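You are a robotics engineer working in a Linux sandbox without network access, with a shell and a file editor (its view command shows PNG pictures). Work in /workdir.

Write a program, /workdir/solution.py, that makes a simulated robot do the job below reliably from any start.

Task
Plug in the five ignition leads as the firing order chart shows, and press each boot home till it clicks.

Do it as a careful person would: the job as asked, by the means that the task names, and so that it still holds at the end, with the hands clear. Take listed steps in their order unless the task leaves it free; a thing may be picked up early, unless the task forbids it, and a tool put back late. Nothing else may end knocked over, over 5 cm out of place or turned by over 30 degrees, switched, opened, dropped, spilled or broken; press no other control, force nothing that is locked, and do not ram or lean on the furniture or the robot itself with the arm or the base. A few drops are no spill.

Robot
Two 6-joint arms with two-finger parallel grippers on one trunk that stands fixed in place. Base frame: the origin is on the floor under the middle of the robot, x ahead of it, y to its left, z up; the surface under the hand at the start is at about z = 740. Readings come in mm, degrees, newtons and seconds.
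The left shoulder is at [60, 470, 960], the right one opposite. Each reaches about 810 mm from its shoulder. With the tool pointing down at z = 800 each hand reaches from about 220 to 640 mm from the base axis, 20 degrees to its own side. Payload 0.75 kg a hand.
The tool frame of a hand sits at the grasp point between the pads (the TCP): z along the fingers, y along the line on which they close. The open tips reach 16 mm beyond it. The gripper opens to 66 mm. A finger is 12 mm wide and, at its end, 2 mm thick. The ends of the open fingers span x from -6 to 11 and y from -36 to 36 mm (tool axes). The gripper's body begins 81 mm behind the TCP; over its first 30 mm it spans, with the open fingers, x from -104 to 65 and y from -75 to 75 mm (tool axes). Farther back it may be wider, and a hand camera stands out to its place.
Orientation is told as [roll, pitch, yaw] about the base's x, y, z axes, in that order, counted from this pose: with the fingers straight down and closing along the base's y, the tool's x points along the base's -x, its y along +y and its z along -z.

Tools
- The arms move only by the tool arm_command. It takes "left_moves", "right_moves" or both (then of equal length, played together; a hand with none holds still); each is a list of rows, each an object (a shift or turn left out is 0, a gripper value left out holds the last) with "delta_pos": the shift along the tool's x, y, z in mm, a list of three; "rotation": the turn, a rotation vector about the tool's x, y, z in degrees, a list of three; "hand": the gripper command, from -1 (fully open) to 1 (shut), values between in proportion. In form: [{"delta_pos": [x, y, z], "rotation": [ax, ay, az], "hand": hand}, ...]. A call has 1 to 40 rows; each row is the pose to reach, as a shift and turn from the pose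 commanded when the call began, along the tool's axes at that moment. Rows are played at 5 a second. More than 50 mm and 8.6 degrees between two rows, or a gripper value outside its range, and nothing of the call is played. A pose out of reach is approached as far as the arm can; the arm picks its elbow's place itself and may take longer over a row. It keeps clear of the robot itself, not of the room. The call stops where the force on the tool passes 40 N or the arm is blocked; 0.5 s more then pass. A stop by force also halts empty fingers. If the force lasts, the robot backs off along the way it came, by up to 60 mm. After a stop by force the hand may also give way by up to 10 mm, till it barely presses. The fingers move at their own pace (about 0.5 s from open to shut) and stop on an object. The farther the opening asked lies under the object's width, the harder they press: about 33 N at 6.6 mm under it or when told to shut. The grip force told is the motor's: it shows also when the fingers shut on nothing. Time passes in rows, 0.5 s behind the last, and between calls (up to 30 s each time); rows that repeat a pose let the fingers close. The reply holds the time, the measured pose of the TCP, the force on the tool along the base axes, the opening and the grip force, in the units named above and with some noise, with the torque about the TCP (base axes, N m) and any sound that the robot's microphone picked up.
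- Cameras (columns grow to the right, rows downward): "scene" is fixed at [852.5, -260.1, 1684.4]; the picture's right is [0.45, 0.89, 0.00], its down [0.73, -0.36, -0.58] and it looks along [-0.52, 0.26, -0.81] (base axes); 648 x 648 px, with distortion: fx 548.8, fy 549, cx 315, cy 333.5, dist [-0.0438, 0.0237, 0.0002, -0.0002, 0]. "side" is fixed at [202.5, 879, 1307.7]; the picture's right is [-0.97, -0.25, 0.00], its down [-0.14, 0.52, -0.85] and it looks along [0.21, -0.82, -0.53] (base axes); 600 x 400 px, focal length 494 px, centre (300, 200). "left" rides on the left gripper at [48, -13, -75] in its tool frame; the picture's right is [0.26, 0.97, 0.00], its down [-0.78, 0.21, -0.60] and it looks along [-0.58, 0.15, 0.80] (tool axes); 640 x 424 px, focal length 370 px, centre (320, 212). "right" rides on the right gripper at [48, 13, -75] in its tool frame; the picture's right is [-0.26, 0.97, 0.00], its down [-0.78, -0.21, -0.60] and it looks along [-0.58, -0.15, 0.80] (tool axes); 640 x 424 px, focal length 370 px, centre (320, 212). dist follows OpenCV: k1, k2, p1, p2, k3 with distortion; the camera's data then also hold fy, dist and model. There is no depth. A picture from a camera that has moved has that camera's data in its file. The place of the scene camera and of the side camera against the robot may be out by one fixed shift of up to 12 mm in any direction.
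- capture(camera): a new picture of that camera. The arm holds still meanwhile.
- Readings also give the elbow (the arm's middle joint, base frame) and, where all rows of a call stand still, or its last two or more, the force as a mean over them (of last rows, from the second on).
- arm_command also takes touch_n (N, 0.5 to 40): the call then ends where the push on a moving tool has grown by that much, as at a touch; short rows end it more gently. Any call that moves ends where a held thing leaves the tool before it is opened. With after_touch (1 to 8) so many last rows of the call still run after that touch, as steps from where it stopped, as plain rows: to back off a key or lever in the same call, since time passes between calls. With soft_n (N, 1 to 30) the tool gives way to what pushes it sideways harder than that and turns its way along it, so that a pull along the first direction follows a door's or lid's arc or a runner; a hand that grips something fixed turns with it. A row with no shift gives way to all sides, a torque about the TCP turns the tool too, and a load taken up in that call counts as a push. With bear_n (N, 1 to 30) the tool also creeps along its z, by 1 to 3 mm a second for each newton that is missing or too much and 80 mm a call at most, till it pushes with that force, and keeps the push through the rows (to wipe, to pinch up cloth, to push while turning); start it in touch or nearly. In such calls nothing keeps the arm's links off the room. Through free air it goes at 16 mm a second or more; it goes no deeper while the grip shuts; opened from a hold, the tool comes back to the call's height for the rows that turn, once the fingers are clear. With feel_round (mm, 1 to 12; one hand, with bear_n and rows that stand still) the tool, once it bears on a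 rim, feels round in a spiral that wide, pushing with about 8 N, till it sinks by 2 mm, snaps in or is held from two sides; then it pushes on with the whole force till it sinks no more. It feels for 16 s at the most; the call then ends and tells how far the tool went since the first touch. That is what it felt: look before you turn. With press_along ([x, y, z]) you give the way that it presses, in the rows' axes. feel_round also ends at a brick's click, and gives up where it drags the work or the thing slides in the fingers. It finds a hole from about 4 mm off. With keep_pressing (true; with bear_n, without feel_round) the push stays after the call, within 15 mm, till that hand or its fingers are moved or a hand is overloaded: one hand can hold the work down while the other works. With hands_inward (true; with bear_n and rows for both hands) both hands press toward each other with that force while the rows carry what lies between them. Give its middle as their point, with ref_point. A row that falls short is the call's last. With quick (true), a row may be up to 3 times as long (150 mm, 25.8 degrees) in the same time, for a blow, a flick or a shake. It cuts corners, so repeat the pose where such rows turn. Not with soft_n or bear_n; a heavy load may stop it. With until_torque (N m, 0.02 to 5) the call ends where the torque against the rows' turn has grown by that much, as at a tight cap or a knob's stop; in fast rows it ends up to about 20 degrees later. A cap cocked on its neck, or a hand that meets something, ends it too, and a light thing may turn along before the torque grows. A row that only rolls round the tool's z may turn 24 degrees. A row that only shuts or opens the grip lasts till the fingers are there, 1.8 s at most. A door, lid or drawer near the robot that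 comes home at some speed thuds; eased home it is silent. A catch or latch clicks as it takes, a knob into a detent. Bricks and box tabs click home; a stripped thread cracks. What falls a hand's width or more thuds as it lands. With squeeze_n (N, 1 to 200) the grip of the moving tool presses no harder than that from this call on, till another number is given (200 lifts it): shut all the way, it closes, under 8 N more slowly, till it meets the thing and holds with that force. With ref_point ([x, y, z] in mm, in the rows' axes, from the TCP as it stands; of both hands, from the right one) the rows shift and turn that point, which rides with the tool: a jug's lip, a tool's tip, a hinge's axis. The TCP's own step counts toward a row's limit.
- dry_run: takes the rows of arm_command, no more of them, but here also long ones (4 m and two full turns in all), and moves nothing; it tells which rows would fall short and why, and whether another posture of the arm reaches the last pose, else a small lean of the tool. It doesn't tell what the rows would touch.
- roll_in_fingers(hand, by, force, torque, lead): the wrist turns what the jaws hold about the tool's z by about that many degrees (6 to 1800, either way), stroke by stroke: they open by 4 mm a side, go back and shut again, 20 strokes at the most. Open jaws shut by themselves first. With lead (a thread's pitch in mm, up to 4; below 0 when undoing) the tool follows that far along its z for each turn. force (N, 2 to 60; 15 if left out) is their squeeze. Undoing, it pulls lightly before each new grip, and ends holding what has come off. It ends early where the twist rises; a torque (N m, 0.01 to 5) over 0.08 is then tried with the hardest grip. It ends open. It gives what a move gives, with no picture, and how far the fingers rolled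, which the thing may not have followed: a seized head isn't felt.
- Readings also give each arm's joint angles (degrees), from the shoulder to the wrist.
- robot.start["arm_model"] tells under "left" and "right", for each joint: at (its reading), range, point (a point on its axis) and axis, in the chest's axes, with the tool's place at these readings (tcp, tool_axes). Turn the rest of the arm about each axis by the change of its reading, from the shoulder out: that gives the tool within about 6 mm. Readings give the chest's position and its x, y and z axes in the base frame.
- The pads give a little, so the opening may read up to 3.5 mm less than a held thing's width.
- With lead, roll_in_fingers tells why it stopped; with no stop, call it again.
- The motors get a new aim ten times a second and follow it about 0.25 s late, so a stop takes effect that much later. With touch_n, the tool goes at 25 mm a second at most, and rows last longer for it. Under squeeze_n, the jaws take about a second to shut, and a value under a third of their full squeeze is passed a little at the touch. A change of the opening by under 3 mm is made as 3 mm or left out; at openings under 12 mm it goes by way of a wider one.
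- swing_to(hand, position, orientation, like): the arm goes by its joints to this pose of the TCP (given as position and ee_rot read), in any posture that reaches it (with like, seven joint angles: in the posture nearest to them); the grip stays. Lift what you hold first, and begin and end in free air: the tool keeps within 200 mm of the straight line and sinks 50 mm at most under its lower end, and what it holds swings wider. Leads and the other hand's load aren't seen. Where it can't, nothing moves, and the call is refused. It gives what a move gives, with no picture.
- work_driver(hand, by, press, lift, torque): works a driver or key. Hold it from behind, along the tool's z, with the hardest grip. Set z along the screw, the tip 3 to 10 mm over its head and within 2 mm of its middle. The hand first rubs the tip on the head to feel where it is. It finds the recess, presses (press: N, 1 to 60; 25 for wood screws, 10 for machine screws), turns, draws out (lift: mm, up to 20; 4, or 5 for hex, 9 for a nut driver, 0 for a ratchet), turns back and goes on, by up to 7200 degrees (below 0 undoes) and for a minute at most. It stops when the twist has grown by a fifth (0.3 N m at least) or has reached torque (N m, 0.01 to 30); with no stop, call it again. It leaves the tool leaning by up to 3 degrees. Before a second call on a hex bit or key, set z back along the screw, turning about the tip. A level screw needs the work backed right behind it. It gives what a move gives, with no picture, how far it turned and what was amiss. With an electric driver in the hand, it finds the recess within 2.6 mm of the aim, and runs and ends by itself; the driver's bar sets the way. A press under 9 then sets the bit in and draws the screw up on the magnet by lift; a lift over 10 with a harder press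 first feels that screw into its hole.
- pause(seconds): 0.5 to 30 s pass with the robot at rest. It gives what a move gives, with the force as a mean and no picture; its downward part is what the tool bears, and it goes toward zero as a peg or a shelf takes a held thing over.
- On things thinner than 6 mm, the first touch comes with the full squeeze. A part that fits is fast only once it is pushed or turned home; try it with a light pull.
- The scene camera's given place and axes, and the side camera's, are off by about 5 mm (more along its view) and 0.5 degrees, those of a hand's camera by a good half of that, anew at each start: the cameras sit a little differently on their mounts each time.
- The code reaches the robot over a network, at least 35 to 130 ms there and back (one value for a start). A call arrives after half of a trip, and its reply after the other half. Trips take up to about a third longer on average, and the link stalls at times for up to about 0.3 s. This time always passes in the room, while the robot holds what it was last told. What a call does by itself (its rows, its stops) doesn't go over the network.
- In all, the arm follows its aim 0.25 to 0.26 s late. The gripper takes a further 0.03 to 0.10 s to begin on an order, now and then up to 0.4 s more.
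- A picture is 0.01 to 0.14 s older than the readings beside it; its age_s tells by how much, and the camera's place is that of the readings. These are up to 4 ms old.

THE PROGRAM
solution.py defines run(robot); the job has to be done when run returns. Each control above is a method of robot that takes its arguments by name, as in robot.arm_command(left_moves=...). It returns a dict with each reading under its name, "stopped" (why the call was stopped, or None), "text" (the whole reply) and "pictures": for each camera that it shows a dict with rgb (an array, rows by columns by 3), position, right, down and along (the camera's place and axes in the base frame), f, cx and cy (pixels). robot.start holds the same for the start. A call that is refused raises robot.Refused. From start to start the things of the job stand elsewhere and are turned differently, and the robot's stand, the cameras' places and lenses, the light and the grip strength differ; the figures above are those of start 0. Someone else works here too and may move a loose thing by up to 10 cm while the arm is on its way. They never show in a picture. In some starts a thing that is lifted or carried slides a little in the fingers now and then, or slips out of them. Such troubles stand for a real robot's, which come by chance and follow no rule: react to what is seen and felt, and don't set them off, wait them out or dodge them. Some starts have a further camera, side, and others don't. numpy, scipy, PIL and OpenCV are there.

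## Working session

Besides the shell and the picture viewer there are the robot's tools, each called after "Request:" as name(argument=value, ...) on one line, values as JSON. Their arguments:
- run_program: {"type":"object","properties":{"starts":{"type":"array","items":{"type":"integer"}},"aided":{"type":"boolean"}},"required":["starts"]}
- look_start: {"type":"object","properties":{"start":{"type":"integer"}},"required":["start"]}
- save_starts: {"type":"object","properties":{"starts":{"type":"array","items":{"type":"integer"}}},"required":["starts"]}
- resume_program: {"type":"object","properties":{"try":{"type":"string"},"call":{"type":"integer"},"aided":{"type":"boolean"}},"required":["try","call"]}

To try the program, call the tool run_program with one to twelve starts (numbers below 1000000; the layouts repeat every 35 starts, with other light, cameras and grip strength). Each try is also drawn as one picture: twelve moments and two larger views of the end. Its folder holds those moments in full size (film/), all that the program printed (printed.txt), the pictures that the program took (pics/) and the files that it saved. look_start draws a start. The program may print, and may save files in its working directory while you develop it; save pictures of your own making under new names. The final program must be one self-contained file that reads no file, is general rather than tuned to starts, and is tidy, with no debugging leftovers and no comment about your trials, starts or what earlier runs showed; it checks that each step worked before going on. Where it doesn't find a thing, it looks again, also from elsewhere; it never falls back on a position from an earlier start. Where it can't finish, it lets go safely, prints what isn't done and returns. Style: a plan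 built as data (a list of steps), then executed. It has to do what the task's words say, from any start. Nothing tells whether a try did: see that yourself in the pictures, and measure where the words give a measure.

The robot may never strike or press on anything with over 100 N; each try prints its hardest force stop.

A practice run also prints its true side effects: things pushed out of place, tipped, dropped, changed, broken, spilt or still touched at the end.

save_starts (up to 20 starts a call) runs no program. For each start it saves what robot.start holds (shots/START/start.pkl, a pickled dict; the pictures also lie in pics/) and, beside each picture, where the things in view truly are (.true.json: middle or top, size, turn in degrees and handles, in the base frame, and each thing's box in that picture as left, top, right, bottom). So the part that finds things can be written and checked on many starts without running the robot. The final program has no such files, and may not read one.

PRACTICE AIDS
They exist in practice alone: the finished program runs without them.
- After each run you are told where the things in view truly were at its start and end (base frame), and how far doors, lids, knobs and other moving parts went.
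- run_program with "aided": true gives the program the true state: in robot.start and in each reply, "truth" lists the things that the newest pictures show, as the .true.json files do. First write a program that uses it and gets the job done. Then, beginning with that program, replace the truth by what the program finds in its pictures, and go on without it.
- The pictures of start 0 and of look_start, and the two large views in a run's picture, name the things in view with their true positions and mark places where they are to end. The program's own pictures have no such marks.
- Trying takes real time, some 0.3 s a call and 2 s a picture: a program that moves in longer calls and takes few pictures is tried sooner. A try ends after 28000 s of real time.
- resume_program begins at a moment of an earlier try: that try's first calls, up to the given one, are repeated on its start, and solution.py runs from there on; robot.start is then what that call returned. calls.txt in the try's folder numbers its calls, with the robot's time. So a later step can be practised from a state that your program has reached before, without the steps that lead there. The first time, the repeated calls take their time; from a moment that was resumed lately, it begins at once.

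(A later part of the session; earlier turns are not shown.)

```bash
cd /workdir; cat src/c_view.py
```

```text
# ------------------------------------------------------------------ pictures

def given_pose(picture):
    return pose(squared_up(np.c_[picture["right"], picture["down"], picture["along"]]), picture["position"])


class View:
    """A picture, with its camera's pose in the engine's frame."""

    def __init__(self, picture, camera, tan=None):
        self.pose, self.tan = camera, tan
        self.rgb = np.ascontiguousarray(picture["rgb"])
        self.focal = np.array([picture["f"], picture.get("fy", picture["f"])])
        self.centre = np.array([picture["cx"], picture["cy"]]) - 0.5
        self.distortion = np.array(picture.get("dist", np.zeros(5)), float)
        self.covered = np.zeros(self.rgb.shape[:2], np.uint8)
        soft = cv2.GaussianBlur(self.rgb.astype(np.float32), (0, 0), 0.7)
        # brightness, redness, yellowness
        self.tones = np.dstack([soft.sum(2) + 60, 4 * (soft[..., 0] - soft[..., 1]), 4 * (soft[..., 1] - soft[..., 2])])

    @property
    def eye(self):
        return self.pose[:3, 3]

    @cached_property
    def hues(self):
        """Red over green, green over blue and brightness, as logarithms."""
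        logs = np.log(cv2.GaussianBlur(self.rgb.astype(np.float32), (0, 0), 0.6) + 8)
        return np.dstack([logs[..., 0] - logs[..., 1], logs[..., 1] - logs[..., 2], logs.mean(2)])

    def table_hues(self):
        """The hues at places where the bare table should show."""
        points = np.mgrid[-140:141:10, -400:301:10, 0:1].reshape(3, -1).T.astype(float)
        points = points[(PLATE.distance(points) > 12) & ~hidden(points, self.eye, ENGINE.solids)]
        pixels = self.project(points)
        return self.sample(pixels, self.hues)[self.shows(pixels)]

    @cached_property
    def colours(self):
        """How red, black and brass each pixel is, judged against the table's tan."""
        red, yellow, light = np.moveaxis(self.hues - self.tan, -1, 0)
        redness = ramp(red, 0.22, 0.45)
        black = np.maximum(ramp(-light, 0.1, 0.35) * ramp(-yellow - red, 0.05, 0.17), ramp(-light, 0.9, 1.3))
        brass = ramp(yellow, 0.08, 0.25)
        return {"red": redness, "brass": brass * (1 - redness), "black": black * (1 - redness) * (1 - brass)}

    def project(self, points, camera=None):
        local = apply(inverse(self.pose if camera is None else camera), points)
        flat = local[..., :2] / np.maximum(local[..., 2:], 1.0)
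        r2 = np.minimum((flat ** 2).sum(-1, keepdims=True), 2.0)
        k1, k2, _, _, k3 = self.distortion
        return flat * (1 + r2 * (k1 + r2 * (k2 + r2 * k3))) * self.focal + self.centre

    def rays(self, pixels):
        bent = flat = (np.asarray(pixels, float) - self.centre) / self.focal
        k1, k2, _, _, k3 = self.distortion
        for _ in range(4):
            r2 = (flat ** 2).sum(-1, keepdims=True)
            flat = bent / (1 + r2 * (k1 + r2 * (k2 + r2 * k3)))
        return unit(np.concatenate([flat, np.ones_like(flat[..., :1])], -1) @ self.pose[:3, :3].T)

    def on_level(self, pixels, z):
        """Where the rays of these pixels meet the level z."""
        rays = self.rays(pixels)
        return self.eye + rays * (z - self.eye[2]) / np.minimum(rays[..., 2:], -1e-3)

    def shows(self, pixels, border=3):
        """Which pixels lie in the picture and are not covered."""
        size = np.array(self.covered.shape[::-1])
        u, v = np.moveaxis(np.clip(np.round(pixels), 0, size - 1).astype(int), -1, 0)
        return ((pixels > border) & (pixels < size - 1 - border)).all(-1) & (self.covered[v, u] == 0)

    def cover(self, points, margin=4):
        """Mark the convex body round these points as standing in the way."""
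        hull = cv2.convexHull(np.clip(self.project(points), -5000, 5000).astype(np.int32))
        cv2.fillConvexPoly(self.covered, hull, 1)
        cv2.polylines(self.covered, [hull], True, 1, 2 * margin)

    def sample(self, pixels, image=None):
        flat = np.asarray(pixels, np.float32).reshape(-1, 2)
        image = self.tones if image is None else image
        padded = np.pad(flat, ((0, -len(flat) % 256), (0, 0))).reshape(-1, 256, 2)
        values = cv2.remap(image, padded, None, cv2.INTER_LINEAR, borderMode=cv2.BORDER_REPLICATE)
        return values.reshape(-1, *image.shape[2:])[:len(flat)].reshape(*np.shape(pixels)[:-1], *image.shape[2:])

    def edge_pixels(self, points, tangents, camera=None):
        """Pixels and normals of model edges; a circle's normals point outward."""
        pixels = self.project(points, camera)
        along = unit(self.project(points + 0.1 * tangents, camera) - pixels)
        return pixels, np.c_[-along[:, 1], along[:, 0]]

    def nearest_edges(self, pixels, normals, reach, strength, colours=None):
        """Seek along each normal for an edge, best one that borders on the given colour: its pixel and trust."""
        steps = np.arange(-reach - 0.5, reach + 0.75, 0.5)
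        lines = pixels[:, None] + steps[:, None] * normals[:, None]
        tones = np.mean([self.sample(lines + k * normals[:, None, ::-1] * [1, -1]) for k in (-1, 0, 1)], axis=0)
        rise, steps = strength(tones[:, 2:] - tones[:, :-2]) / tones[..., :1].mean(1), steps[1:-1]
        peaks = 1.0 * (rise[:, 1:-1] >= rise[:, 2:]) * (rise[:, 1:-1] > rise[:, :-2])
        for colour in set(() if colours is None else colours):
            sides = [self.sample(lines[:, 2:-2] + k * normals[:, None], self.colours[colour]) for k in (-1.5, 1.5)]
            peaks *= np.where(colours[:, None] == colour, 0.3 + 0.7 * ramp(np.maximum(*sides), 0.1, 0.6), 1)
        merit = peaks * np.sqrt(np.maximum(rise[:, 1:-1], 0)) * np.exp(-1.4 * (steps[1:-1] / reach) ** 2)
        each, best = np.arange(len(rise)), merit.argmax(1)
        a, b, c = (rise[each, best + k] for k in range(3))
        offset = steps[best + 1] + 0.25 * np.clip((a - c) / np.minimum(a - 2 * b + c, -1e-9), -1, 1)
        return pixels + offset[:, None] * normals, np.clip((b - 0.012) / 0.05, 0, 1) * peaks[each, best]

    def edge_maps(self, blur):
        """How strongly an edge runs through each pixel, for eight directions of its normal."""
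        gx, gy = (cv2.Sobel(self.tones, -1, *order) / 8 / self.tones[..., :1] for order in ((1, 0), (0, 1)))
        across = [np.minimum(norm(gx * np.float32(np.cos(a)) + gy * np.float32(np.sin(a))) / 0.08, 1)
                  for a in np.arange(8) * np.pi / 8]
        return np.array([cv2.GaussianBlur(across[k] - 0.7 * across[k - 4], (0, 0), blur) * (self.covered == 0)
                         for k in range(8)])


def direction_bins(normals):
    return np.round(np.arctan2(normals[:, 1], normals[:, 0]) * 8 / np.pi).astype(int) % 8


Fit = namedtuple("Fit", "pose information count share")


def fit_engine(view, camera, reaches, stiffness=1.0):
    """The camera pose near the given one at which the engine's edges meet those of the picture."""
    prior, x = np.diag([0.5, 0.5, 0.5, 0.05, 0.05, 0.05]) * stiffness, np.zeros(6)
    for reach in reaches:
        now = camera @ nudge(x)
        points, tangents, dark = ENGINE.outline(now[:3, 3])
        pixels, normals = view.edge_pixels(points, tangents, now)
        seen = view.shows(pixels)
        if seen.sum() < 30:
            return Fit(camera, np.zeros((6, 6)), 0, 0)
        points, normals, dark = points[seen], normals[seen], dark[seen]
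        found, trust = view.nearest_edges(pixels[seen], normals, reach,
                                          lambda g: np.where(dark[:, None], g[..., 0], norm(g)))
        for _ in range(3):
            miss, J = slopes(lambda v: ((view.project(points, camera @ nudge(v)) - found) * normals).sum(1), x)
            weight = trust / (1 + (miss / max(0.6, reach / 4)) ** 2) ** 2
            information = J.T @ (weight[:, None] * J)
            x = x - np.linalg.solve(information + prior, J.T @ (weight * miss) + prior @ x)
    return Fit(camera @ nudge(x), information, weight.sum(), weight.mean())


def seek_engine_from_hand(view):
    """Fit the engine in a picture whose camera pose may be out by centimetres and several degrees."""
    reach, fits = 48, []  # in steps of three pixels
    maps = np.pad(view.edge_maps(2.5)[:, 1::3, 1::3], ((0, 0), (reach, reach), (reach, reach)))
    for shifts in ((0,), (-14, 0, 14), (-42, -28, -14, 0, 14, 28, 42)):
        guesses = []
        for shift in product(shifts, shifts, (-18, 0, 18)):
            place = view.pose @ nudge([0, 0, 0, *shift])
            outline = ENGINE.outline(place[:3, 3])[:2]
            for roll in (-9, -6, -3, 0, 3, 6, 9):
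                camera = place @ nudge([0, 0, roll, 0, 0, 0])
                pixels, normals = view.edge_pixels(*outline, camera)
                seen = ((pixels > 0) & (pixels < 2 * view.centre - 3)).all(1)
                votes = np.zeros((2 * reach + 1,) * 2, np.float32)
                for (u, v), k in zip((pixels[seen] / 3).astype(int), direction_bins(normals[seen])):
                    votes += maps[k, v:v + 2 * reach + 1, u:u + 2 * reach + 1]
                dv, du = np.degrees(np.subtract(np.unravel_index(votes.argmax(), votes.shape), reach) * 2.7 / view.focal)
                guesses.append((votes.max(), camera @ nudge([dv, -du, 0, 0, 0, 0])))
        guesses.sort(key=lambda guess: -guess[0])
        fits += [fit_engine(view, camera, (14, 10, 7, 5, 3, 2, 2)) for _, camera in guesses[:4 + len(shifts)]]
        best = max(fits, key=lambda fit: fit.count)
        if best.share > 0.42:
            break
    return best


def seek_engine_on_table(picture):
    """Search the table in a fixed camera's picture: the engine's pose in the base frame, and the fit."""
    view = View(picture, given_pose(picture))
    maps, best = view.edge_maps(1.2), (-np.inf, None)
    size = np.array(maps.shape[:0:-1])
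    places = np.mgrid[250:600:4, -250:300:4, TABLE_Z:TABLE_Z + 1].reshape(3, -1).T
    for yaw in (0, -4, 4, -8, 8):
        middle = pose(turn(Z * yaw), places.mean(0))
        points, tangents, _ = ENGINE.outline(apply(inverse(middle), view.eye))
        points, tangents = points[::3] @ middle[:3, :3].T, tangents[::3] @ middle[:3, :3].T
        bins = direction_bins(view.edge_pixels(points + middle[:3, 3], tangents)[1])
        votes = np.zeros(len(places))
        for point, k in zip(points, bins):
            u, v = np.clip(np.round(view.project(places + point)), 0, size - 1).astype(int).T
            votes += maps[k, v, u] / len(points)
        if votes.max() > best[0]:
            best = votes.max(), pose(middle[:3, :3], places[votes.argmax()])
    fit = fit_engine(view, inverse(best[1]) @ view.pose, (4, 3, 2, 2))
    return view.pose @ inverse(fit.pose), fit


def fit_boot(view, boot, guess, doubt, reach=3.0):
    """The boot's pose near the guess; doubt tells how far off that may be (turns and shifts, its own axes)."""
    prior, x = np.diag(1 / np.array(doubt, float) ** 2), np.zeros(6)
    widest = np.clip(reach * view.focal[0] / norm(guess[:3, 3] - view.eye), 3, 24)
    for reach in [*np.round(np.geomspace(widest, 2, 3 + int(widest / 5))), 2]:
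        now = guess @ nudge(x)
        points, tangents = boot.outline(apply(inverse(now), view.eye))
        pixels, normals = view.edge_pixels(points, tangents, inverse(now) @ view.pose)
        seen = view.shows(pixels)
        if seen.sum() < 10:
            return Fit(guess, prior, 0, 0)
        points, normals = points[seen], normals[seen]
        colours = np.where(points[:, 2] > 0.1, boot.pin_colour, boot.colour)
        found, trust = view.nearest_edges(pixels[seen], normals, reach, norm, colours)
        for _ in range(3):
            miss, J = slopes(lambda v: ((view.project(apply(guess @ nudge(v), points)) - found) * normals).sum(1), x)
            weight = trust / (1 + (miss / max(0.8, reach / 3)) ** 2) ** 2 * (2 / reach) ** 2
            information = J.T @ (weight[:, None] * J) + prior
            x = x - np.linalg.solve(information, J.T @ (weight * miss) + prior @ x)
    return Fit(guess @ nudge(x), information, weight.sum(), weight.mean())


def likeness(view, boot, places, ways):
    """How well the colours bear out boots that lie at these places and point these ways (0 to 1)."""
    sight = unit(places - view.eye)
    across = unit(np.cross(ways, sight))

    def share(colour, offsets, heights, glints=0):
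        u, h = np.array(list(product(offsets, heights)), float).T
        pixels = view.project(places[:, None] + u[:, None] * across[:, None] + h[:, None] * ways[:, None])
        values = np.where(view.shows(pixels, 0), view.sample(pixels, view.colours[colour]), 0.3)
        return np.sort(values.reshape(-1, len(offsets), len(heights)), axis=1)[:, glints:].mean((1, 2))

    r, p = boot.radius, boot.pin_radius
    body = (share(boot.colour, r * np.array([-0.7, 0.7]), (-3, -10, -18))
            + share(boot.colour, r * np.array([-0.35, 0, 0.35]), (-3, -10, -18), 1)) / 2
    neck = share(boot.colour, (-1.5, 1.5), (-26, -33, -40), 1)
    pin = share(boot.pin_colour, p * np.array([-0.6, 0, 0.6]), (0.45 * boot.pin, 0.8 * boot.pin), 1)
    spills = (share(boot.colour, (-1.35 * r, 1.35 * r), (-4, -16)) + share(boot.colour, (-8, 8), (-36,)),
              share(boot.pin_colour, (-p - 3, p + 3), (0.75 * boot.pin,)) + share(boot.pin_colour, (0,), (boot.pin + 5,)))
    # Much of the background is dark, so black beside a boot tells little against it.
    spill = sum(s * (0.1 if colour == "black" else 0.25) for s, colour in zip(spills, (boot.colour, boot.pin_colour)))
    return body ** 1.5 * np.sqrt(neck * pin) * (1 - spill) ** 1.5 * (np.abs((ways * sight).sum(1)) < 0.9)


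def blobs(view, colour):
    """The middles of the patches of one colour, each with half its width in pixels."""
    mask = (view.colours[colour] > 0.5) & (view.covered == 0)
    width = cv2.GaussianBlur(ndimage.distance_transform_edt(ndimage.binary_closing(mask)), (0, 0), 1)
    rows, columns = np.nonzero((width > 1.2) & (width == ndimage.maximum_filter(width, 7)))
    return zip(np.c_[columns, rows], width[rows, columns])


def directions(spacing, tilts):
    """Unit vectors round the compass at these angles below the level."""
    return np.array([turn(Z * heading) @ turn(Y * tilt) @ X for tilt in tilts
                     for heading in np.arange(0, 360, spacing / max(np.cos(np.radians(tilt)), 0.01))])


LYING, HANGING = directions(6, [0]), directions(12, [42, 54, 66, 78, 90])
ANY_WAY = directions(12, [-40, -20, 0, 20, 40, 60, 78])
DEPTHS = np.geomspace(80, 700, 45)


class Sighting(namedtuple("Sighting", "boot pose score view")):
    @property
    def middle(self):
        return apply(self.pose, -10 * Z)


def crossed(sightings):
    """The frame of a boot from several sightings, each of them unsure of its distance and its slant."""
    sums = np.zeros((2, 3, 4))
    for sighting in sightings:
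        ray, way = sighting.middle - sighting.view.eye, sighting.pose[:3, 2]
        normal = unit(np.cross(ray, way))
        sums[0] += (np.eye(3) - 0.99 * np.outer(ray, ray) / (ray @ ray)) @ np.c_[np.eye(3), sighting.middle] / (ray @ ray)
        sums[1] += (np.outer(normal, normal) + 0.1 * np.eye(3)) @ np.c_[np.eye(3), way] / (ray @ ray)
    middle, way = (np.linalg.solve(rows[:, :3], rows[:, 3]) for rows in sums)
    return boot_pose(middle + 10 * unit(way), way)


def agree(a, b):
    """Whether two sightings from different sides are of the same boot."""
    middle = apply(crossed([a, b]), -10 * Z)
    return (max(angle_between(middle - s.view.eye, s.middle - s.view.eye) for s in (a, b)) < 0.7
            and angle_between(a.pose[:3, 2], b.pose[:3, 2]) < 25)


def trace_cable(sightings):
    """Points along the first stretch of a boot's cable, followed in the pictures that show the boot."""
    boot, frame = sightings[0].boot, crossed(sightings)
    bends = np.unique([size * np.array(way) for size in (0.13, 0.33) for way in product((-1, 0, 1), repeat=3)], axis=0)
    paths, totals = apply(frame, [[boot.tail + 8 * Z, boot.tail]]), np.zeros(1)
    for _ in range(26):
        before = unit(paths[:, -1] - paths[:, -2])[:, None]
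        ways = unit(before + bends)
        points, likely = paths[:, -1:] + 8 * ways, 1
        for view in (sighting.view for sighting in sightings):
            across = 6.5 * unit(np.cross(ways, points - view.eye))
            left, middle, right = (view.sample(view.project(points + side * across), view.colours[boot.colour])
                                   for side in (-1, 0, 1))
            likely = likely * np.where(view.shows(view.project(points)), ramp(middle - (left + right) / 2, -0.1, 0.7), 0.4)
        totals = (totals[:, None] + likely - 2 * norm(ways - before) ** 2).ravel()
        # Of the paths that end alike, only the best is followed further.
        order, points = np.argsort(-totals)[:4000], points.reshape(-1, 3)
        best = order[np.sort(np.unique(np.round(points[order] / 2), axis=0, return_index=True)[1])[:300]]
        paths, totals = np.concatenate([paths[best // len(bends)], points[best, None]], axis=1), totals[best]
    return paths[0, 1:]


def sight_boot(view, boot, guess, doubt, reach=3.0):
    """Fit a boot and score it by its colours and edges (0 to 1)."""
    fit = fit_boot(view, boot, guess, doubt, reach)
    colours = likeness(view, boot, fit.pose[None, :3, 3], fit.pose[None, :3, 2])[0]
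    return Sighting(boot, fit.pose, colours * ramp(fit.share, 0.2, 0.8), view)


def spot_boots(view, boot, ways, allowed):
    """The boots that point one of these ways and lie at allowed places, best first."""
    guesses = []
    for colour, radius, height in ((boot.colour, boot.radius, -11), (boot.pin_colour, boot.pin_radius, boot.pin / 2)):
        for pixel, width in blobs(view, colour):
            ray = view.rays(pixel)
            points = view.on_level(pixel[None], boot.radius) if ways is LYING else view.eye + DEPTHS[:, None] * ray
            size = width * ((points - view.eye) @ view.pose[:3, 2]) / view.focal[0] / radius
            points = points[(size > (0.3 if colour == "brass" else 0.6)) & (size < 1.6) & (norm(points - view.eye) < 750)]
            points = points[allowed(points)] if len(points) else points
            if len(points):
                shifts = (-8, -4, 0, 4, 8) if height > 10 else (-4, 0, 4)
                k, w, h = (index.ravel() for index in np.meshgrid(range(len(points)), range(len(ways)), shifts))
                places = points[k] - ways[w] * (height + h)[:, None]
                scores = likeness(view, boot, places, ways[w])
                # One picture tells little about the slant along the line of sight, so keep a guess for each.
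                slants = np.round(3 * ways[w] @ ray)
                for best in ((scores * (slants == slant)).argmax() for slant in set(slants)):
                    if scores[best] > max(0.25, 0.7 * scores.max()):
                        guesses.append(Sighting(boot, boot_pose(places[best], ways[w[best]]), scores[best], view))

    def alike(a, b):
        return norm(unit(a.middle - view.eye) - unit(b.middle - view.eye)) * norm(a.middle - view.eye) < 12

    tried, found = [], []
    doubt = [4, 15, 1, 3, 3, 3] if ways is LYING else [15, 15, 1, 20, 20, 20]
    for guess in sorted(guesses, key=lambda g: -g.score):
        same = [other for other in tried if alike(guess, other)]
        if len(same) < 6 and all(angle_between(guess.pose[:3, 2], other.pose[:3, 2]) > 10 for other in same):
            tried.append(guess)
    for sighting in sorted((sight_boot(view, boot, guess.pose, doubt) for guess in tried), key=lambda s: -s.score):
        if sighting.score > 0.22 and not any(alike(sighting, other) for other in found):
            found.append(sighting)
    return found
```

```bash
cd /workdir; cat src/d_arm.py
```

```text
# ---------------------------------------------------------------------- arms

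OPEN = 66.0
NO_PUSH = (np.zeros(3), np.zeros(3))  # a point and a force in the tool's frame
# One finger as seen in the tool's frame, with its pad at y = 0.
FINGER = np.array([(-5, 1, 16), (7.5, 0.7, 16), (7.5, 3, 16), (-5, 3, 16),
                   (-22, 4, -55), (29, 4, -45), (29, 19, -50), (-22, 19, -55)], float)


def fingers(width):
    return [(FINGER + Y * width / 2) * [1, side, 1] for side in (1, -1)]


def block(low, high, spacing=13):
    """Points on the faces of a box."""
    grid = np.stack(np.meshgrid(*[np.linspace(a, b, int((b - a) / spacing) + 2) for a, b in zip(low, high)],
                                indexing="ij"), -1)
    face = np.ones(grid.shape[:3], bool)
    face[1:-1, 1:-1, 1:-1] = False
    return grid[face]


MOTOR, RAIL = Box((-104, -22, -120), (-55, 22, -84)), Box((-32, -67, -111), (32, 67, -81))
SLAB = Box((-260, -600, 770), (180, 600, 830))  # carries the arms and may overhang the table; in the base frame


@lru_cache(None)
def hand_points(width, side):
    """Points on a hand in its tool frame: fingers, rail, camera, bracket and motor."""
    rings = [finger[:4] * (1 - t) + finger[4:] * t for finger in fingers(width) for t in np.linspace(0, 1.35, 13)]
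    rail = 42 + max(width, 20) / 2
    return np.concatenate(rings + [(ring + np.roll(ring, 1, 0)) / 2 for ring in rings] + [
        block((-32, -rail, -111), (32, rail, -81)), block((37, -13 * side - 12, -95), (65, -13 * side + 12, -72)),
        block(*MOTOR), block((-32, -32, -200), (32, 32, -111), 25)])


def hold_for(angle, bite):
    """A boot's frame in the tool's, held at this angle to the fingers and this far in from their corner."""
    along, out = turn(Y * angle) @ Z, turn(Y * angle) @ -X
    return pose(np.c_[-Y, -out, along], (FINGER[0] @ out - bite) * out + 19.5 * along)


def bite_of(hold):
    return -apply(inverse(hold), FINGER[0])[1]


def squared_hold(hold):
    """The same hold, with the boot's frame rolled to lie square to the fingers."""
    return boot_pose(hold[:3, 3], hold[:3, 2], np.cross(hold[:3, 2], -Y))


class Linkage:
    """An arm's six joints, as the robot describes them."""

    USED = [0, 1, 3, 4, 5, 6]
    MASSES = np.array([0, 0.8, 0.32, 0.41, 0.12, 0.62])  # kg
    GIVE = np.array([0.4, 0.15, 0.17, 0.65, 0.47, 1.0])  # degrees per N m
    FRICTION = np.array([0.29, 0.1, 0.45, 0.13, 0.13, 0.3])  # degrees

    def __init__(self, model, chest):
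        self.at, self.range = np.array(model["at"])[self.USED], np.array(model["range"])[self.USED]
        self.points = apply(chest, np.array(model["point"])[self.USED])
        self.axes = unit(np.array(model["axis"])[self.USED]) @ chest[:3, :3].T
        self.home = chest @ pose(squared_up(np.array(model["tool_axes"]).T), model["tcp"])

    def chain(self, q):
        """The tool's pose and each joint's point and axis."""
        T, points, axes = np.eye(4), np.empty((6, 3)), np.empty((6, 3))
        for k, R in enumerate(turn(self.axes * (q - self.at)[:, None])):
            points[k], axes[k] = apply(T, self.points[k]), T[:3, :3] @ self.axes[k]
            T = T @ pose(R, self.points[k] - R @ self.points[k])
        return T @ self.home, points, axes

    def tool(self, q):
        return self.chain(q)[0]

    def solve(self, goal, q):
        """The joint angles near q that come nearest to the goal, and whether they reach it."""
        for _ in range(30):
            T, points, axes = self.chain(q)
            miss = np.r_[3 * turn_of(goal[:3, :3] @ T[:3, :3].T), goal[:3, 3] - T[:3, 3]]
            if np.abs(miss).max() < 0.02:
                return q, True
            J = np.vstack([3 * axes.T, np.radians(np.cross(axes, T[:3, 3] - points).T)])
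            step = np.linalg.solve(J.T @ J + 0.003 * np.eye(6), J.T @ miss)
            q = q + step / max(1, np.abs(step).max() / 15)
        return q, False

    def ease(self, q):
        """Degrees to spare before a joint limit, the stretched elbow or the straight wrist."""
        return min((q - self.range[:, 0]).min() - 2, (self.range[:, 1] - q).min() - 2, q[2] - 24, q[4] - 9)

    def lead(self, q, way, push):
        """How far the soft joints' commands must lead to bear the arm, move it this way and push so."""
        T, points, axes = self.chain(q)
        middles = np.array([points[0], 0.3 * points[1] + 0.7 * points[2], *(points[2:5] + points[3:]) / 2,
                            apply(T, [-12, 0, -100])])

        def torques(places, forces):
            return np.einsum("jkd,jd->jk", np.cross(places - points[:, None], forces), axes) / 1000

        weight = np.triu(torques(middles, np.outer(self.MASSES, 9.81 * Z))).sum(1)
        pushing = torques(apply(T, push[0])[None], T[:3, :3] @ push[1])[:, 0]
        friction = self.FRICTION + [0, 0.09 * abs(weight[1] + pushing[1]), 0, 0, 0, 0]
        return self.GIVE * (weight + pushing) + way * friction


class Arm:
    """An arm that learns from its views of the engine where its tool truly is."""

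    # How far off the joint readings, the camera's mount and the base may be.
    DOUBT = np.array([1.5, 0.6, 0.8, 3, 2, 3] + [0.25] * 3 + [3] * 3 + [0.15, 0.15, 0.5] + [16] * 3)

    def __init__(self, robot, name, base):
        start = robot.start
        self.robot, self.name, self.side, self.base = robot, name, 1 if name == "left" else -1, base
        self.links = Linkage(start["arm_model"][name], pose(np.array(start["chest axes"]).T, start["chest position"]))
        self.errors, self.sightings, self.tan = np.zeros(18), [], None
        self.opening, self.boot, self.hold, self.other = OPEN, None, None, None
        self.way_out, self.heard = None, ""
        self.trim = np.zeros((2, 6))
        self.read(start)
        self.command, self.in_step = self.told, False
        self.mount = inverse(self.told) @ given_pose(start["pictures"][name])

    # What the readings tell

    def read(self, reply):
        axes = Rotation.from_euler("xyz", reply[self.name + "_ee_rot"], degrees=True).as_matrix() @ DOWN
        self.told = pose(axes, reply[self.name + "_position"])
        self.q = self.links.solve(self.told, np.array(reply[self.name + "_joint angles"])[Linkage.USED])[0]
        self.width = reply[self.name + "_grip_width"]
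        self.force = np.array(reply.get(self.name + "_mean force", reply[self.name + "_force"]))

    def call(self, control, **arguments):
        """Use one of the robot's controls and note whether both hands still hold what they held."""
        arms, trouble = (self, self.other), None
        try:
            reply = getattr(self.robot, control)(**arguments)
            self.heard += str(reply.get("heard") or "")
            for arm in arms:
                arm.read(reply)
            if reply["stopped"] or any("out of reach" in key for key in reply):
                trouble = f"the {self.name} arm was stopped: {reply['stopped'] or 'out of reach'}"
        except self.robot.Refused as refusal:
            trouble = f"the {self.name} arm refused: {refusal}"
        for arm in arms:
            if trouble and (arm is self or arm.name + "_moves" in arguments):
                arm.command, arm.in_step = arm.command_for(arm.q), False
        for arm in arms:
            if arm.boot and arm.width < 2:
                arm.boot, trouble = None, f"the boot slipped out of the {arm.name} hand"
        if trouble:
            raise Trouble(trouble)

    def true_tool(self, q, errors=None):
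        errors = self.errors if errors is None else errors
        return nudge(errors[12:]) @ self.base @ self.links.tool(q + errors[:6])

    @property
    def slab(self):
        return Box(*apply(nudge(self.errors[12:]) @ self.base, SLAB))

    def true_mount(self, errors=None):
        return self.mount @ nudge((self.errors if errors is None else errors)[6:12])

    @property
    def tool(self):
        return self.true_tool(self.q)

    def joints_for(self, goal, q=None):
        """The joint readings at which the tool truly is at the goal, and whether it gets there."""
        goal = inverse(nudge(self.errors[12:]) @ self.base) @ goal
        q, reached = self.links.solve(goal, (self.q if q is None else q) + self.errors[:6])
        return q - self.errors[:6], reached

    def follow(self, poses, q):
        """The least ease and the joint angles along straight moves through the poses; -1 if the arm cannot follow."""
        path = [] if q is None else [q]
        for T, in sweep([[T] for T in poses], 40, 10):
            q, reached = self.joints_for(T, q) if path else (None, False)
            if not reached:
                return -1, []
            path.append(q)
        return min(self.links.ease(q) for q in path), path

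    def posture(self, goal):
        """The joint angles at a goal that is come to with the fingers down, or None."""
        shoulder = apply(self.base, self.links.points[1])
        out = (goal[:3, 3] - shoulder) * [1, 1, 0]
        start = pose(leaning(heading_of(out), 0), shoulder + 380 * unit(out))
        q = self.joints_for(start, np.array([-self.side * heading_of(out), 10, 85, 0, 85, 0]))[0]
        for T, in sweep([[start], [goal]], 150, 15):
            q, reached = self.joints_for(T, q)
        return q if reached and self.links.ease(q) > 0 else None

    def points(self, q, width=None):
        """Points on the hand and the links."""
        T, joints, _ = self.links.chain(q + self.errors[:6])
        ends = joints[[1, 2, 4]]
        spines = [a + np.linspace(0, 1.1, 10)[:, None] * (b - a) for a, b in zip(ends, ends[1:])]
        links = [(spine[:, None] + circle(np.zeros(3), unit(spine[1] - spine[0]), 42, 50)[0]).reshape(-1, 3)
                 for spine in spines]
        hand = apply(T, hand_points(2 * round((self.width if width is None else width) / 2), self.side))
        return apply(nudge(self.errors[12:]) @ self.base, np.concatenate([hand] + links))

    # Looking

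    def measure_mount(self):
        """Note where the camera is said to sit on the tool; the arm must be at rest."""
        self.mount = inverse(self.told) @ given_pose(self.robot.capture(camera=self.name)["pictures"][self.name])

    def look(self):
        picture = self.robot.capture(camera=self.name)["pictures"][self.name]
        self.q = self.links.solve(given_pose(picture) @ inverse(self.mount), self.q)[0]
        view = View(picture, self.tool @ self.true_mount(), self.tan)
        for finger in fingers(self.width):
            view.cover(apply(self.tool, finger), 5 if len(self.sightings) > 3 else 14)
        return view

    def learn(self, fit):
        """Refine the arm's errors by one more sighting of the engine."""
        spread = np.linalg.inv(fit.information / 4 + 1e-4 * np.eye(6)) + np.diag([0.04] * 3 + [0.2] * 3) ** 2
        self.sightings.append((self.q, fit.pose, np.linalg.cholesky(np.linalg.inv(spread)).T))

        def misses(errors):
            mount = self.true_mount(errors)
            return np.concatenate([weight @ gap(camera, self.true_tool(q, errors) @ mount)
                                   for q, camera, weight in self.sightings])

        for _ in range(3):
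            miss, J = slopes(misses, self.errors)
            weight = np.repeat(1 / (1 + (miss.reshape(-1, 6) ** 2).sum(1) / 40), 6)
            self.errors = self.errors - np.linalg.solve(J.T @ (weight[:, None] * J) + np.diag(self.DOUBT ** -2),
                                                        J.T @ (weight * miss) + self.errors / self.DOUBT ** 2)

    def aimed(self, axes, target, distance, pixel_rise=14):
        """The tool pose with these axes whose camera sees the target clear of the fingers."""
        mount = self.true_mount()
        way = axes @ mount[:3, :3] @ turn(X * pixel_rise) @ Z
        return pose(axes, np.asarray(target) - way * distance - axes @ mount[:3, 3])

    # Moving

    def slab_gap(self, command, opening):
        """What a commanded pose has to spare before the robot finds it too near its own slab."""
        hand = apply(command, hand_points(2 * round(opening / 2), self.side))
        return min(SLAB.distance(hand).min() - 8, SLAB.distance(apply(command, -123 * Z)) - 82)

    def rows(self, commands):
        return [{"rotation": step[:3].tolist(), "delta_pos": step[3:].tolist(), "hand": 1 - 2 * self.opening / OPEN}
                for step in (gap(self.command, T) for T in commands)]

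    def command_for(self, q, way=0, push=NO_PUSH):
        """What to command so that the joints, moving this way (-1 to 1 each), come to q."""
        trim = self.trim[0] * (1 - way) / 2 + self.trim[1] * (1 + way) / 2
        return self.links.tool(q + self.links.lead(q, way, push) + trim)

    def bold_command(self, q, way):
        """The command that makes up for as much of the friction as the slab allows."""
        commands = (self.command_for(q, share * way) for share in (1, 0.7, 0.4))
        return next((T for T in commands if self.slab_gap(T, self.opening) > 0), self.command_for(q))

    def commands_along(self, poses):
        """The commands that lead through these poses and come to rest at the last."""
        path = [self.q]
        for T in poses:
            path.append(self.joints_for(T, path[-1])[0])
        if len(path) > 3:
            path[-1:] = [path[-1] + share * (path[-2] - path[-1]) for share in (0.4, 0.1, 0)]
        ways = np.clip(np.diff(path, axis=0) / 0.04, -1, 1)
        self.way, self.aim = ways[-1], path[-1]
        commands = [self.bold_command(q, way) for q, way in zip(path[1:], ways)]
        return commands + [commands[-1]] * 2 + [self.command_for(path[-1])]

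    def play(self, commands):
        play([self], [[T] for T in commands])

    def move(self, goal):
        move([self], [[goal]])

    def settle(self, goal, within=0.6, point=(0, 0, 0)):
        """Move to the goal and correct what friction leaves, until this point of the tool is there."""
        for _ in range(6):
            self.move(goal)
            if norm(apply(self.tool, point) - apply(goal, point)) < within:
                break
            miss = np.clip(self.aim - self.q, -0.4, 0.4)
            self.trim = np.clip(self.trim + 0.8 * miss * [self.way < -0.5, self.way > 0.5], -0.5, 0.5)

    def push(self, goal, point, force):
        """Command a pose close by, and this force at a point of the tool."""
        q = self.joints_for(goal)[0]
        way = np.clip((self.joints_for(shifted(goal, 10 * unit(force)))[0] - q) / 0.3, -1, 1)
        self.play([self.command_for(q, way, (point, goal[:3, :3].T @ force))] * 3)

    def swing(self, q):
        """Go by the joints; afterwards the commanded pose is known exactly."""
        self.command, self.in_step = self.command_for(q), True
        angles = Rotation.from_matrix(self.command[:3, :3] @ DOWN).as_euler("xyz", degrees=True)
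        self.call("swing_to", hand=self.name, position=self.command[:3, 3].tolist(), orientation=angles.tolist(),
                  like=np.insert(q, 2, 0).tolist())

    def grip(self, opening):
        self.opening, self.boot = opening, None
        self.play([self.command] * 5)

    def rest(self, seconds=0.5):
        self.call("pause", seconds=seconds)


def play(arms, commands):
    """Play poses that are given in the robot's own terms, one for each arm at a time."""
    commands = list(sweep([[arm.command for arm in arms], *commands], 49, 8.4))
    for first in range(0, len(commands), 40):
        moves = {}
        for arm, batch in zip(arms, zip(*commands[first:first + 40])):
            moves[arm.name + "_moves"], arm.command = arm.rows(batch), batch[-1]
        arms[0].call("arm_command", **moves)


def move(arms, stations):
    """Move the tools along straight lines through the stations and let them stand at the last."""
    paths = zip(*sweep([[arm.tool for arm in arms], *stations], 33, 6))
    play(arms, zip(*(arm.commands_along(path) for arm, path in zip(arms, paths))))
```

```bash
cd /workdir; cat src/e_room.py
```

```text
# --------------------------------------------------------------- finding ways

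Lead = namedtuple("Lead", "name boots sockets length")
# A short boot goes in first, since it is the easier one to draw out again.
LEADS = [Lead(f"red lead {n}", (SHORT, LONG), (f"tower {n}", f"well {n}"), 430) for n in WELLS]
LEADS.append(Lead("black lead", (BLACK, BLACK), ("coil", "centre tower"), 275))

# One end of a lead: the hand that plugs it in, with what heading and at what angle to the fingers.
# A hand that holds its boot askew may have to stop short and take it anew.
End = namedtuple("End", "boot socket arm heading angle stop_short", defaults=[0])
RELEASE = 28  # the opening with which a hand leaves a plugged boot
BITE = 7.5  # how far in from the fingers' corner a boot's axis lies
ANGLES = {LONG.pin: (49, 52), SHORT.pin: (55, 60)}  # between the fingers and a boot, by the length of its pin


def cable_of(lead):
    return cable_between(*zip(lead.boots, (standing(SOCKETS[socket]) for socket in lead.sockets)), lead.length)


@lru_cache(None)
def arch_of(lead):
    """Points that fill the arch of a plugged lead."""
    return np.concatenate([np.linspace(point, [*point[:2], 110], 8) for point in cable_of(lead)])


def least_distance(solids, points):
    return min((solid.distance(points).min(initial=np.inf) for solid in solids), default=np.inf)


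def furniture_distance(points, floor=0.0):
    """How near the points come to the engine, the table and the chart that leans back behind the engine."""
    behind = points[np.abs(points[:, 1] + 80) < 330]
    chart = 0.9 * (155 + 0.5 * behind[:, 2] - behind[:, 0]).min(initial=np.inf) if len(behind) else np.inf
    return min(ENGINE.distance(points).min(), points[:, 2].min() - floor, chart)


def socket_poses(end, hold):
    """The tool's poses short of the socket, over it and with the boot home."""
    home = standing(SOCKETS[end.socket], end.heading) @ inverse(hold)
    back = turn(Z * end.heading) @ -X
    return (shifted(home, Z * (end.boot.pin + 40) + 40 * back), shifted(home, Z * (end.boot.pin + 10)),
            shifted(home, Z * end.stop_short), shifted(home, Z * (25 + end.stop_short) + 45 * back))


class Way:
    """One way for a hand to plug in an end, rated by how much it has to spare (1 is plenty, 0 nothing)."""

    def __init__(self, end, hold):
        self.end, self.spare, self.rooms = end, -1, {}
        arm, poses = end.arm, socket_poses(end, hold)
        ease, path = arm.follow(poses, arm.posture(poses[0]))
        if ease < 0:
            return
        hands = np.concatenate([arm.points(q, RELEASE) for q in path])
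        pins = np.linspace(*(apply(T @ hold, end.boot.tip) for T in poses[:2]), 5)
        points, self.hands = np.r_[hands[norm(hands - SOCKETS[end.socket]) > 26], pins], hands[::7]
        self.points = points[(norm(points[:, :2] - [50, -60]) < 240) & (points[:, 2] < 340)]
        self.parts = ease, furniture_distance(points)
        self.spare = min(ease / 14, (furniture_distance(points) - 2) / 9, arm.slab.distance(hands).min() / 20 - 1, 1)

    def rating(self, leads):
        """The rating once these leads are in."""
        for lead in leads:
            if lead.name not in self.rooms and self.spare > 0:
                solids = [solid for end in zip(lead.boots, lead.sockets) for solid in seated_solids(*end)]
                self.rooms[lead.name] = ((least_distance(solids, self.points) - 2) / 10,
                                         cKDTree(cable_of(lead)).query(self.points)[0].min())
        rooms = [self.rooms[lead.name] for lead in leads if self.spare > 0]
        crowding = sum(0.1 * (1 - ramp(cable, 5, 40)) for _, cable in rooms)
        spare = min([self.spare] + [boots for boots, _ in rooms])
        return spare * (1 - crowding) if spare > 0 else spare


def headings_for(arm):
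    return -arm.side * np.arange(-30, 121, 7.5)


def ranked(ways, leads):
    """The ways that work once these leads are in, best first."""
    return sorted((way for way in ways if way.rating(leads) > 0), key=lambda way: -way.rating(leads))


def arrange(arms, leads, done):
    """The order of the leads and the ways of plugging them in that leave the most to spare."""
    ways = {}
    for lead, k, arm in product(leads, (0, 1), arms):
        boot, socket = lead.boots[k], lead.sockets[k]
        ways[socket, arm] = ranked((Way(End(boot, socket, arm, heading, angle), hold_for(angle, BITE))
                                    for heading in headings_for(arm) for angle in ANGLES[boot.pin]), [])

    @lru_cache(None)
    def apart(a, b):
        return ramp(cKDTree(a.hands).query(b.hands, distance_upper_bound=90)[0].min(), 40, 80)

    @lru_cache(None)
    def best_pair(lead, before):
        leads, best = done + list(before), (np.inf, None)
        for hands in (arms, arms[::-1]):
            for pair in product(*(ranked(ways[choice], leads)[:6] for choice in zip(lead.sockets, hands))):
                cost = sum(1 / way.rating(leads) + 0.002 * abs(way.end.heading + 55 * way.end.arm.side) for way in pair)
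                if cost < best[0] and apart(*pair) > 0 and cost / apart(*pair) < best[0]:
                    best = cost / apart(*pair), [way.end for way in pair]
        return best

    def steps(order):
        return [best_pair(lead, frozenset(order[:k])) for k, lead in enumerate(order)]

    order = min(permutations(leads), key=lambda order: sum(cost for cost, _ in steps(order)))
    return [(lead, ends) for lead, (_, ends) in zip(order, steps(order))]


class Room:
    """What stands in the way of one or both arms. A held lead ends in the other hand, at the anchor, or dangles."""

    VIAS = ((0.1, 0.9), (0.5,), (0, 1), (0, 0.5, 1), (0, 0.5), (0.5, 1), (0,), (1,))
    DANGLING = np.array([(150, 0, 0), (190, 0, -100), (150, 50, -200), (150, -50, -200), (120, 50, -280), (120, -50, -280)])

    def __init__(self, arms, solids, cables, anchor, length):
        self.arms, self.solids, self.anchor, self.length = arms, solids + [arms[0].slab], anchor, length
        self.still = cKDTree(arms[0].other.points(arms[0].other.q))
        self.cables = cKDTree(np.concatenate([[(0, 0, -100)], *cables]))

    def holders(self, qs):
        """The arms that hold a boot, each with its tool's pose."""
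        moving = dict(zip(self.arms, qs))
        return [(arm, arm.true_tool(moving.get(arm, arm.q))) for arm in (self.arms[0], self.arms[0].other) if arm.boot]

    def span(self, qs):
        """The slack in a lead that is fast at both ends, and where each hand has the far end (0 is straight ahead)."""
        holders = self.holders(qs)
        ends = [apply(tool @ arm.hold, arm.boot.tail - 30 * Z) for arm, tool in holders]
        ends += [] if self.anchor is None else [self.anchor]
        if len(ends) < 2:
            return 1000, np.zeros(1)
        bearings = [heading_of(far - near) - facing(tool) for (_, tool), near, far in zip(holders, ends, ends[::-1])]
        return self.length - 85 - norm(ends[0] - ends[1]), wrapped(np.array(bearings))

    def margins(self, qs):
        """Millimetres to spare: from each arm to fixed things and to cables, between the arms, in the held lead."""
        margins, bodies, slack = [], [], self.span(qs)[0]
        for arm, q in zip(self.arms, qs):
            points = arm.points(q)
            if arm.boot:
                points = np.r_[points, apply(arm.true_tool(q) @ arm.hold, [arm.boot.tip, arm.boot.tip / 2])]
            margins += [min(furniture_distance(points), least_distance(self.solids, points[points[:, 2] < 220])) - 20,
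                        min(self.cables.query(points, distance_upper_bound=70)[0].min(), 70) - 35]
            bodies.append(points)
        other = self.still if len(bodies) == 1 else cKDTree(bodies[1])
        return np.array(margins + [min(other.query(bodies[0], distance_upper_bound=80)[0].min(), 80) - 45, slack])

    def crowding(self, qs, margins):
        """How likely a cable is brushed, snagged or strained."""
        cables, holders = margins[1:-2:2], self.holders(qs)
        total = (4 - ramp(cables, -30, 30) - 3 * ramp(cables, -35, -20)).sum() + 1 - ramp(margins[-1], -10, 40)
        if len(holders) == 1 and self.anchor is None and self.arms[0].boot:
            lead = holders[0][1][:3, 3] + self.DANGLING @ turn(Z * facing(holders[0][1])).T
            lead[:, 2] = np.maximum(lead[:, 2], 60)
            total += 2 - 2 * ramp(min(furniture_distance(lead), self.cables.query(lead)[0].min()), 10, 50)
        return total

    def cost(self, stations, least, limit):
        """The cost of moving through the stations; infinite if a margin is too small or the lead winds round a hand."""
        total, qs = 0, [arm.q for arm in self.arms]
        eases, bearings = [min(arm.links.ease(arm.q) - 1, 0) for arm in self.arms], self.span(qs)[1]
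        widest = np.maximum(np.abs(bearings) + 5, 145)
        for poses in sweep(stations, 40, 10):
            before, (qs, reached) = qs, zip(*(arm.joints_for(T, q) for arm, T, q in zip(self.arms, poses, qs)))
            if not all(reached) or any(arm.links.ease(q) < ease for arm, q, ease in zip(self.arms, qs, eases)):
                return np.inf
            margins, bearings = self.margins(qs), bearings + wrapped(self.span(qs)[1] - bearings)
            total += 10 + 0.3 * np.abs(np.subtract(qs, before)).max() + 40 * self.crowding(qs, margins)
            if (margins < least(poses)).any() or (np.abs(bearings) > widest).any() or total > limit:
                return np.inf
        return total

    @staticmethod
    def via(start, goal, share, spread, random):
        """A random pose on the way from start to goal; at either end it lies back along the fingers."""
        if share in (0, 1):
            back = (start, goal)[share] @ nudge([0, 0, 0, 0, 0, -random.uniform(0, 130)])
            return shifted(back, Z * random.uniform(0, 90))
        T = blend(start, goal, share)
        if random.random() < 0.5:
            T = pose(leaning(facing(T) + random.normal(0, 15 * spread), random.uniform(0, 45)), T[:3, 3])
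        return shifted(T, random.normal(0, 50 * spread, 3) + Z * random.uniform(0, 160))

    def route(self, goals, random, tries):
        """Stations that lead to the goals through free air, or None."""
        starts, qs = [arm.tool for arm in self.arms], [arm.posture(goal) for arm, goal in zip(self.arms, goals)]
        if any(q is None for q in qs):
            return None
        ends = (starts, self.margins([arm.q for arm in self.arms])), (goals, self.margins(qs))
        if (ends[1][1] < [-18, -35] * len(qs) + [-20, -25]).any():
            return None

        def least(poses):
            """Margins may be short at either end of the way, but have to grow with the distance from it."""
            bounds = [margins + rate * np.r_[np.repeat([norm((A - B)[:3, 3]) for A, B in zip(poses, end)], 2), 0, 0]
                      for end, margins in ends]
            return np.minimum(np.min(bounds, axis=0) - 4, 0)

        best, lowest, found = None, np.inf, 0
        for k in range(tries):
            rate, shares = 0.2 - 0.2 * ramp(k, 0.4 * tries, 0.8 * tries), self.VIAS[k % len(self.VIAS)] if k else ()
            vias = [[self.via(A, B, share, min(k / 30, 1.5), random) for A, B in zip(starts, goals)] for share in shares]
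            cost = self.cost([starts, *vias, goals], least, lowest)
            if cost < lowest:
                best, lowest, found = [*vias, goals], cost, found or k + 1
            if best and (k > found + 60 * len(qs) or lowest < 16 * len([*sweep([starts, goals], 40, 10)])):
                break
        note("route", [arm.name for arm in self.arms], found, k, lowest)
        return best
```

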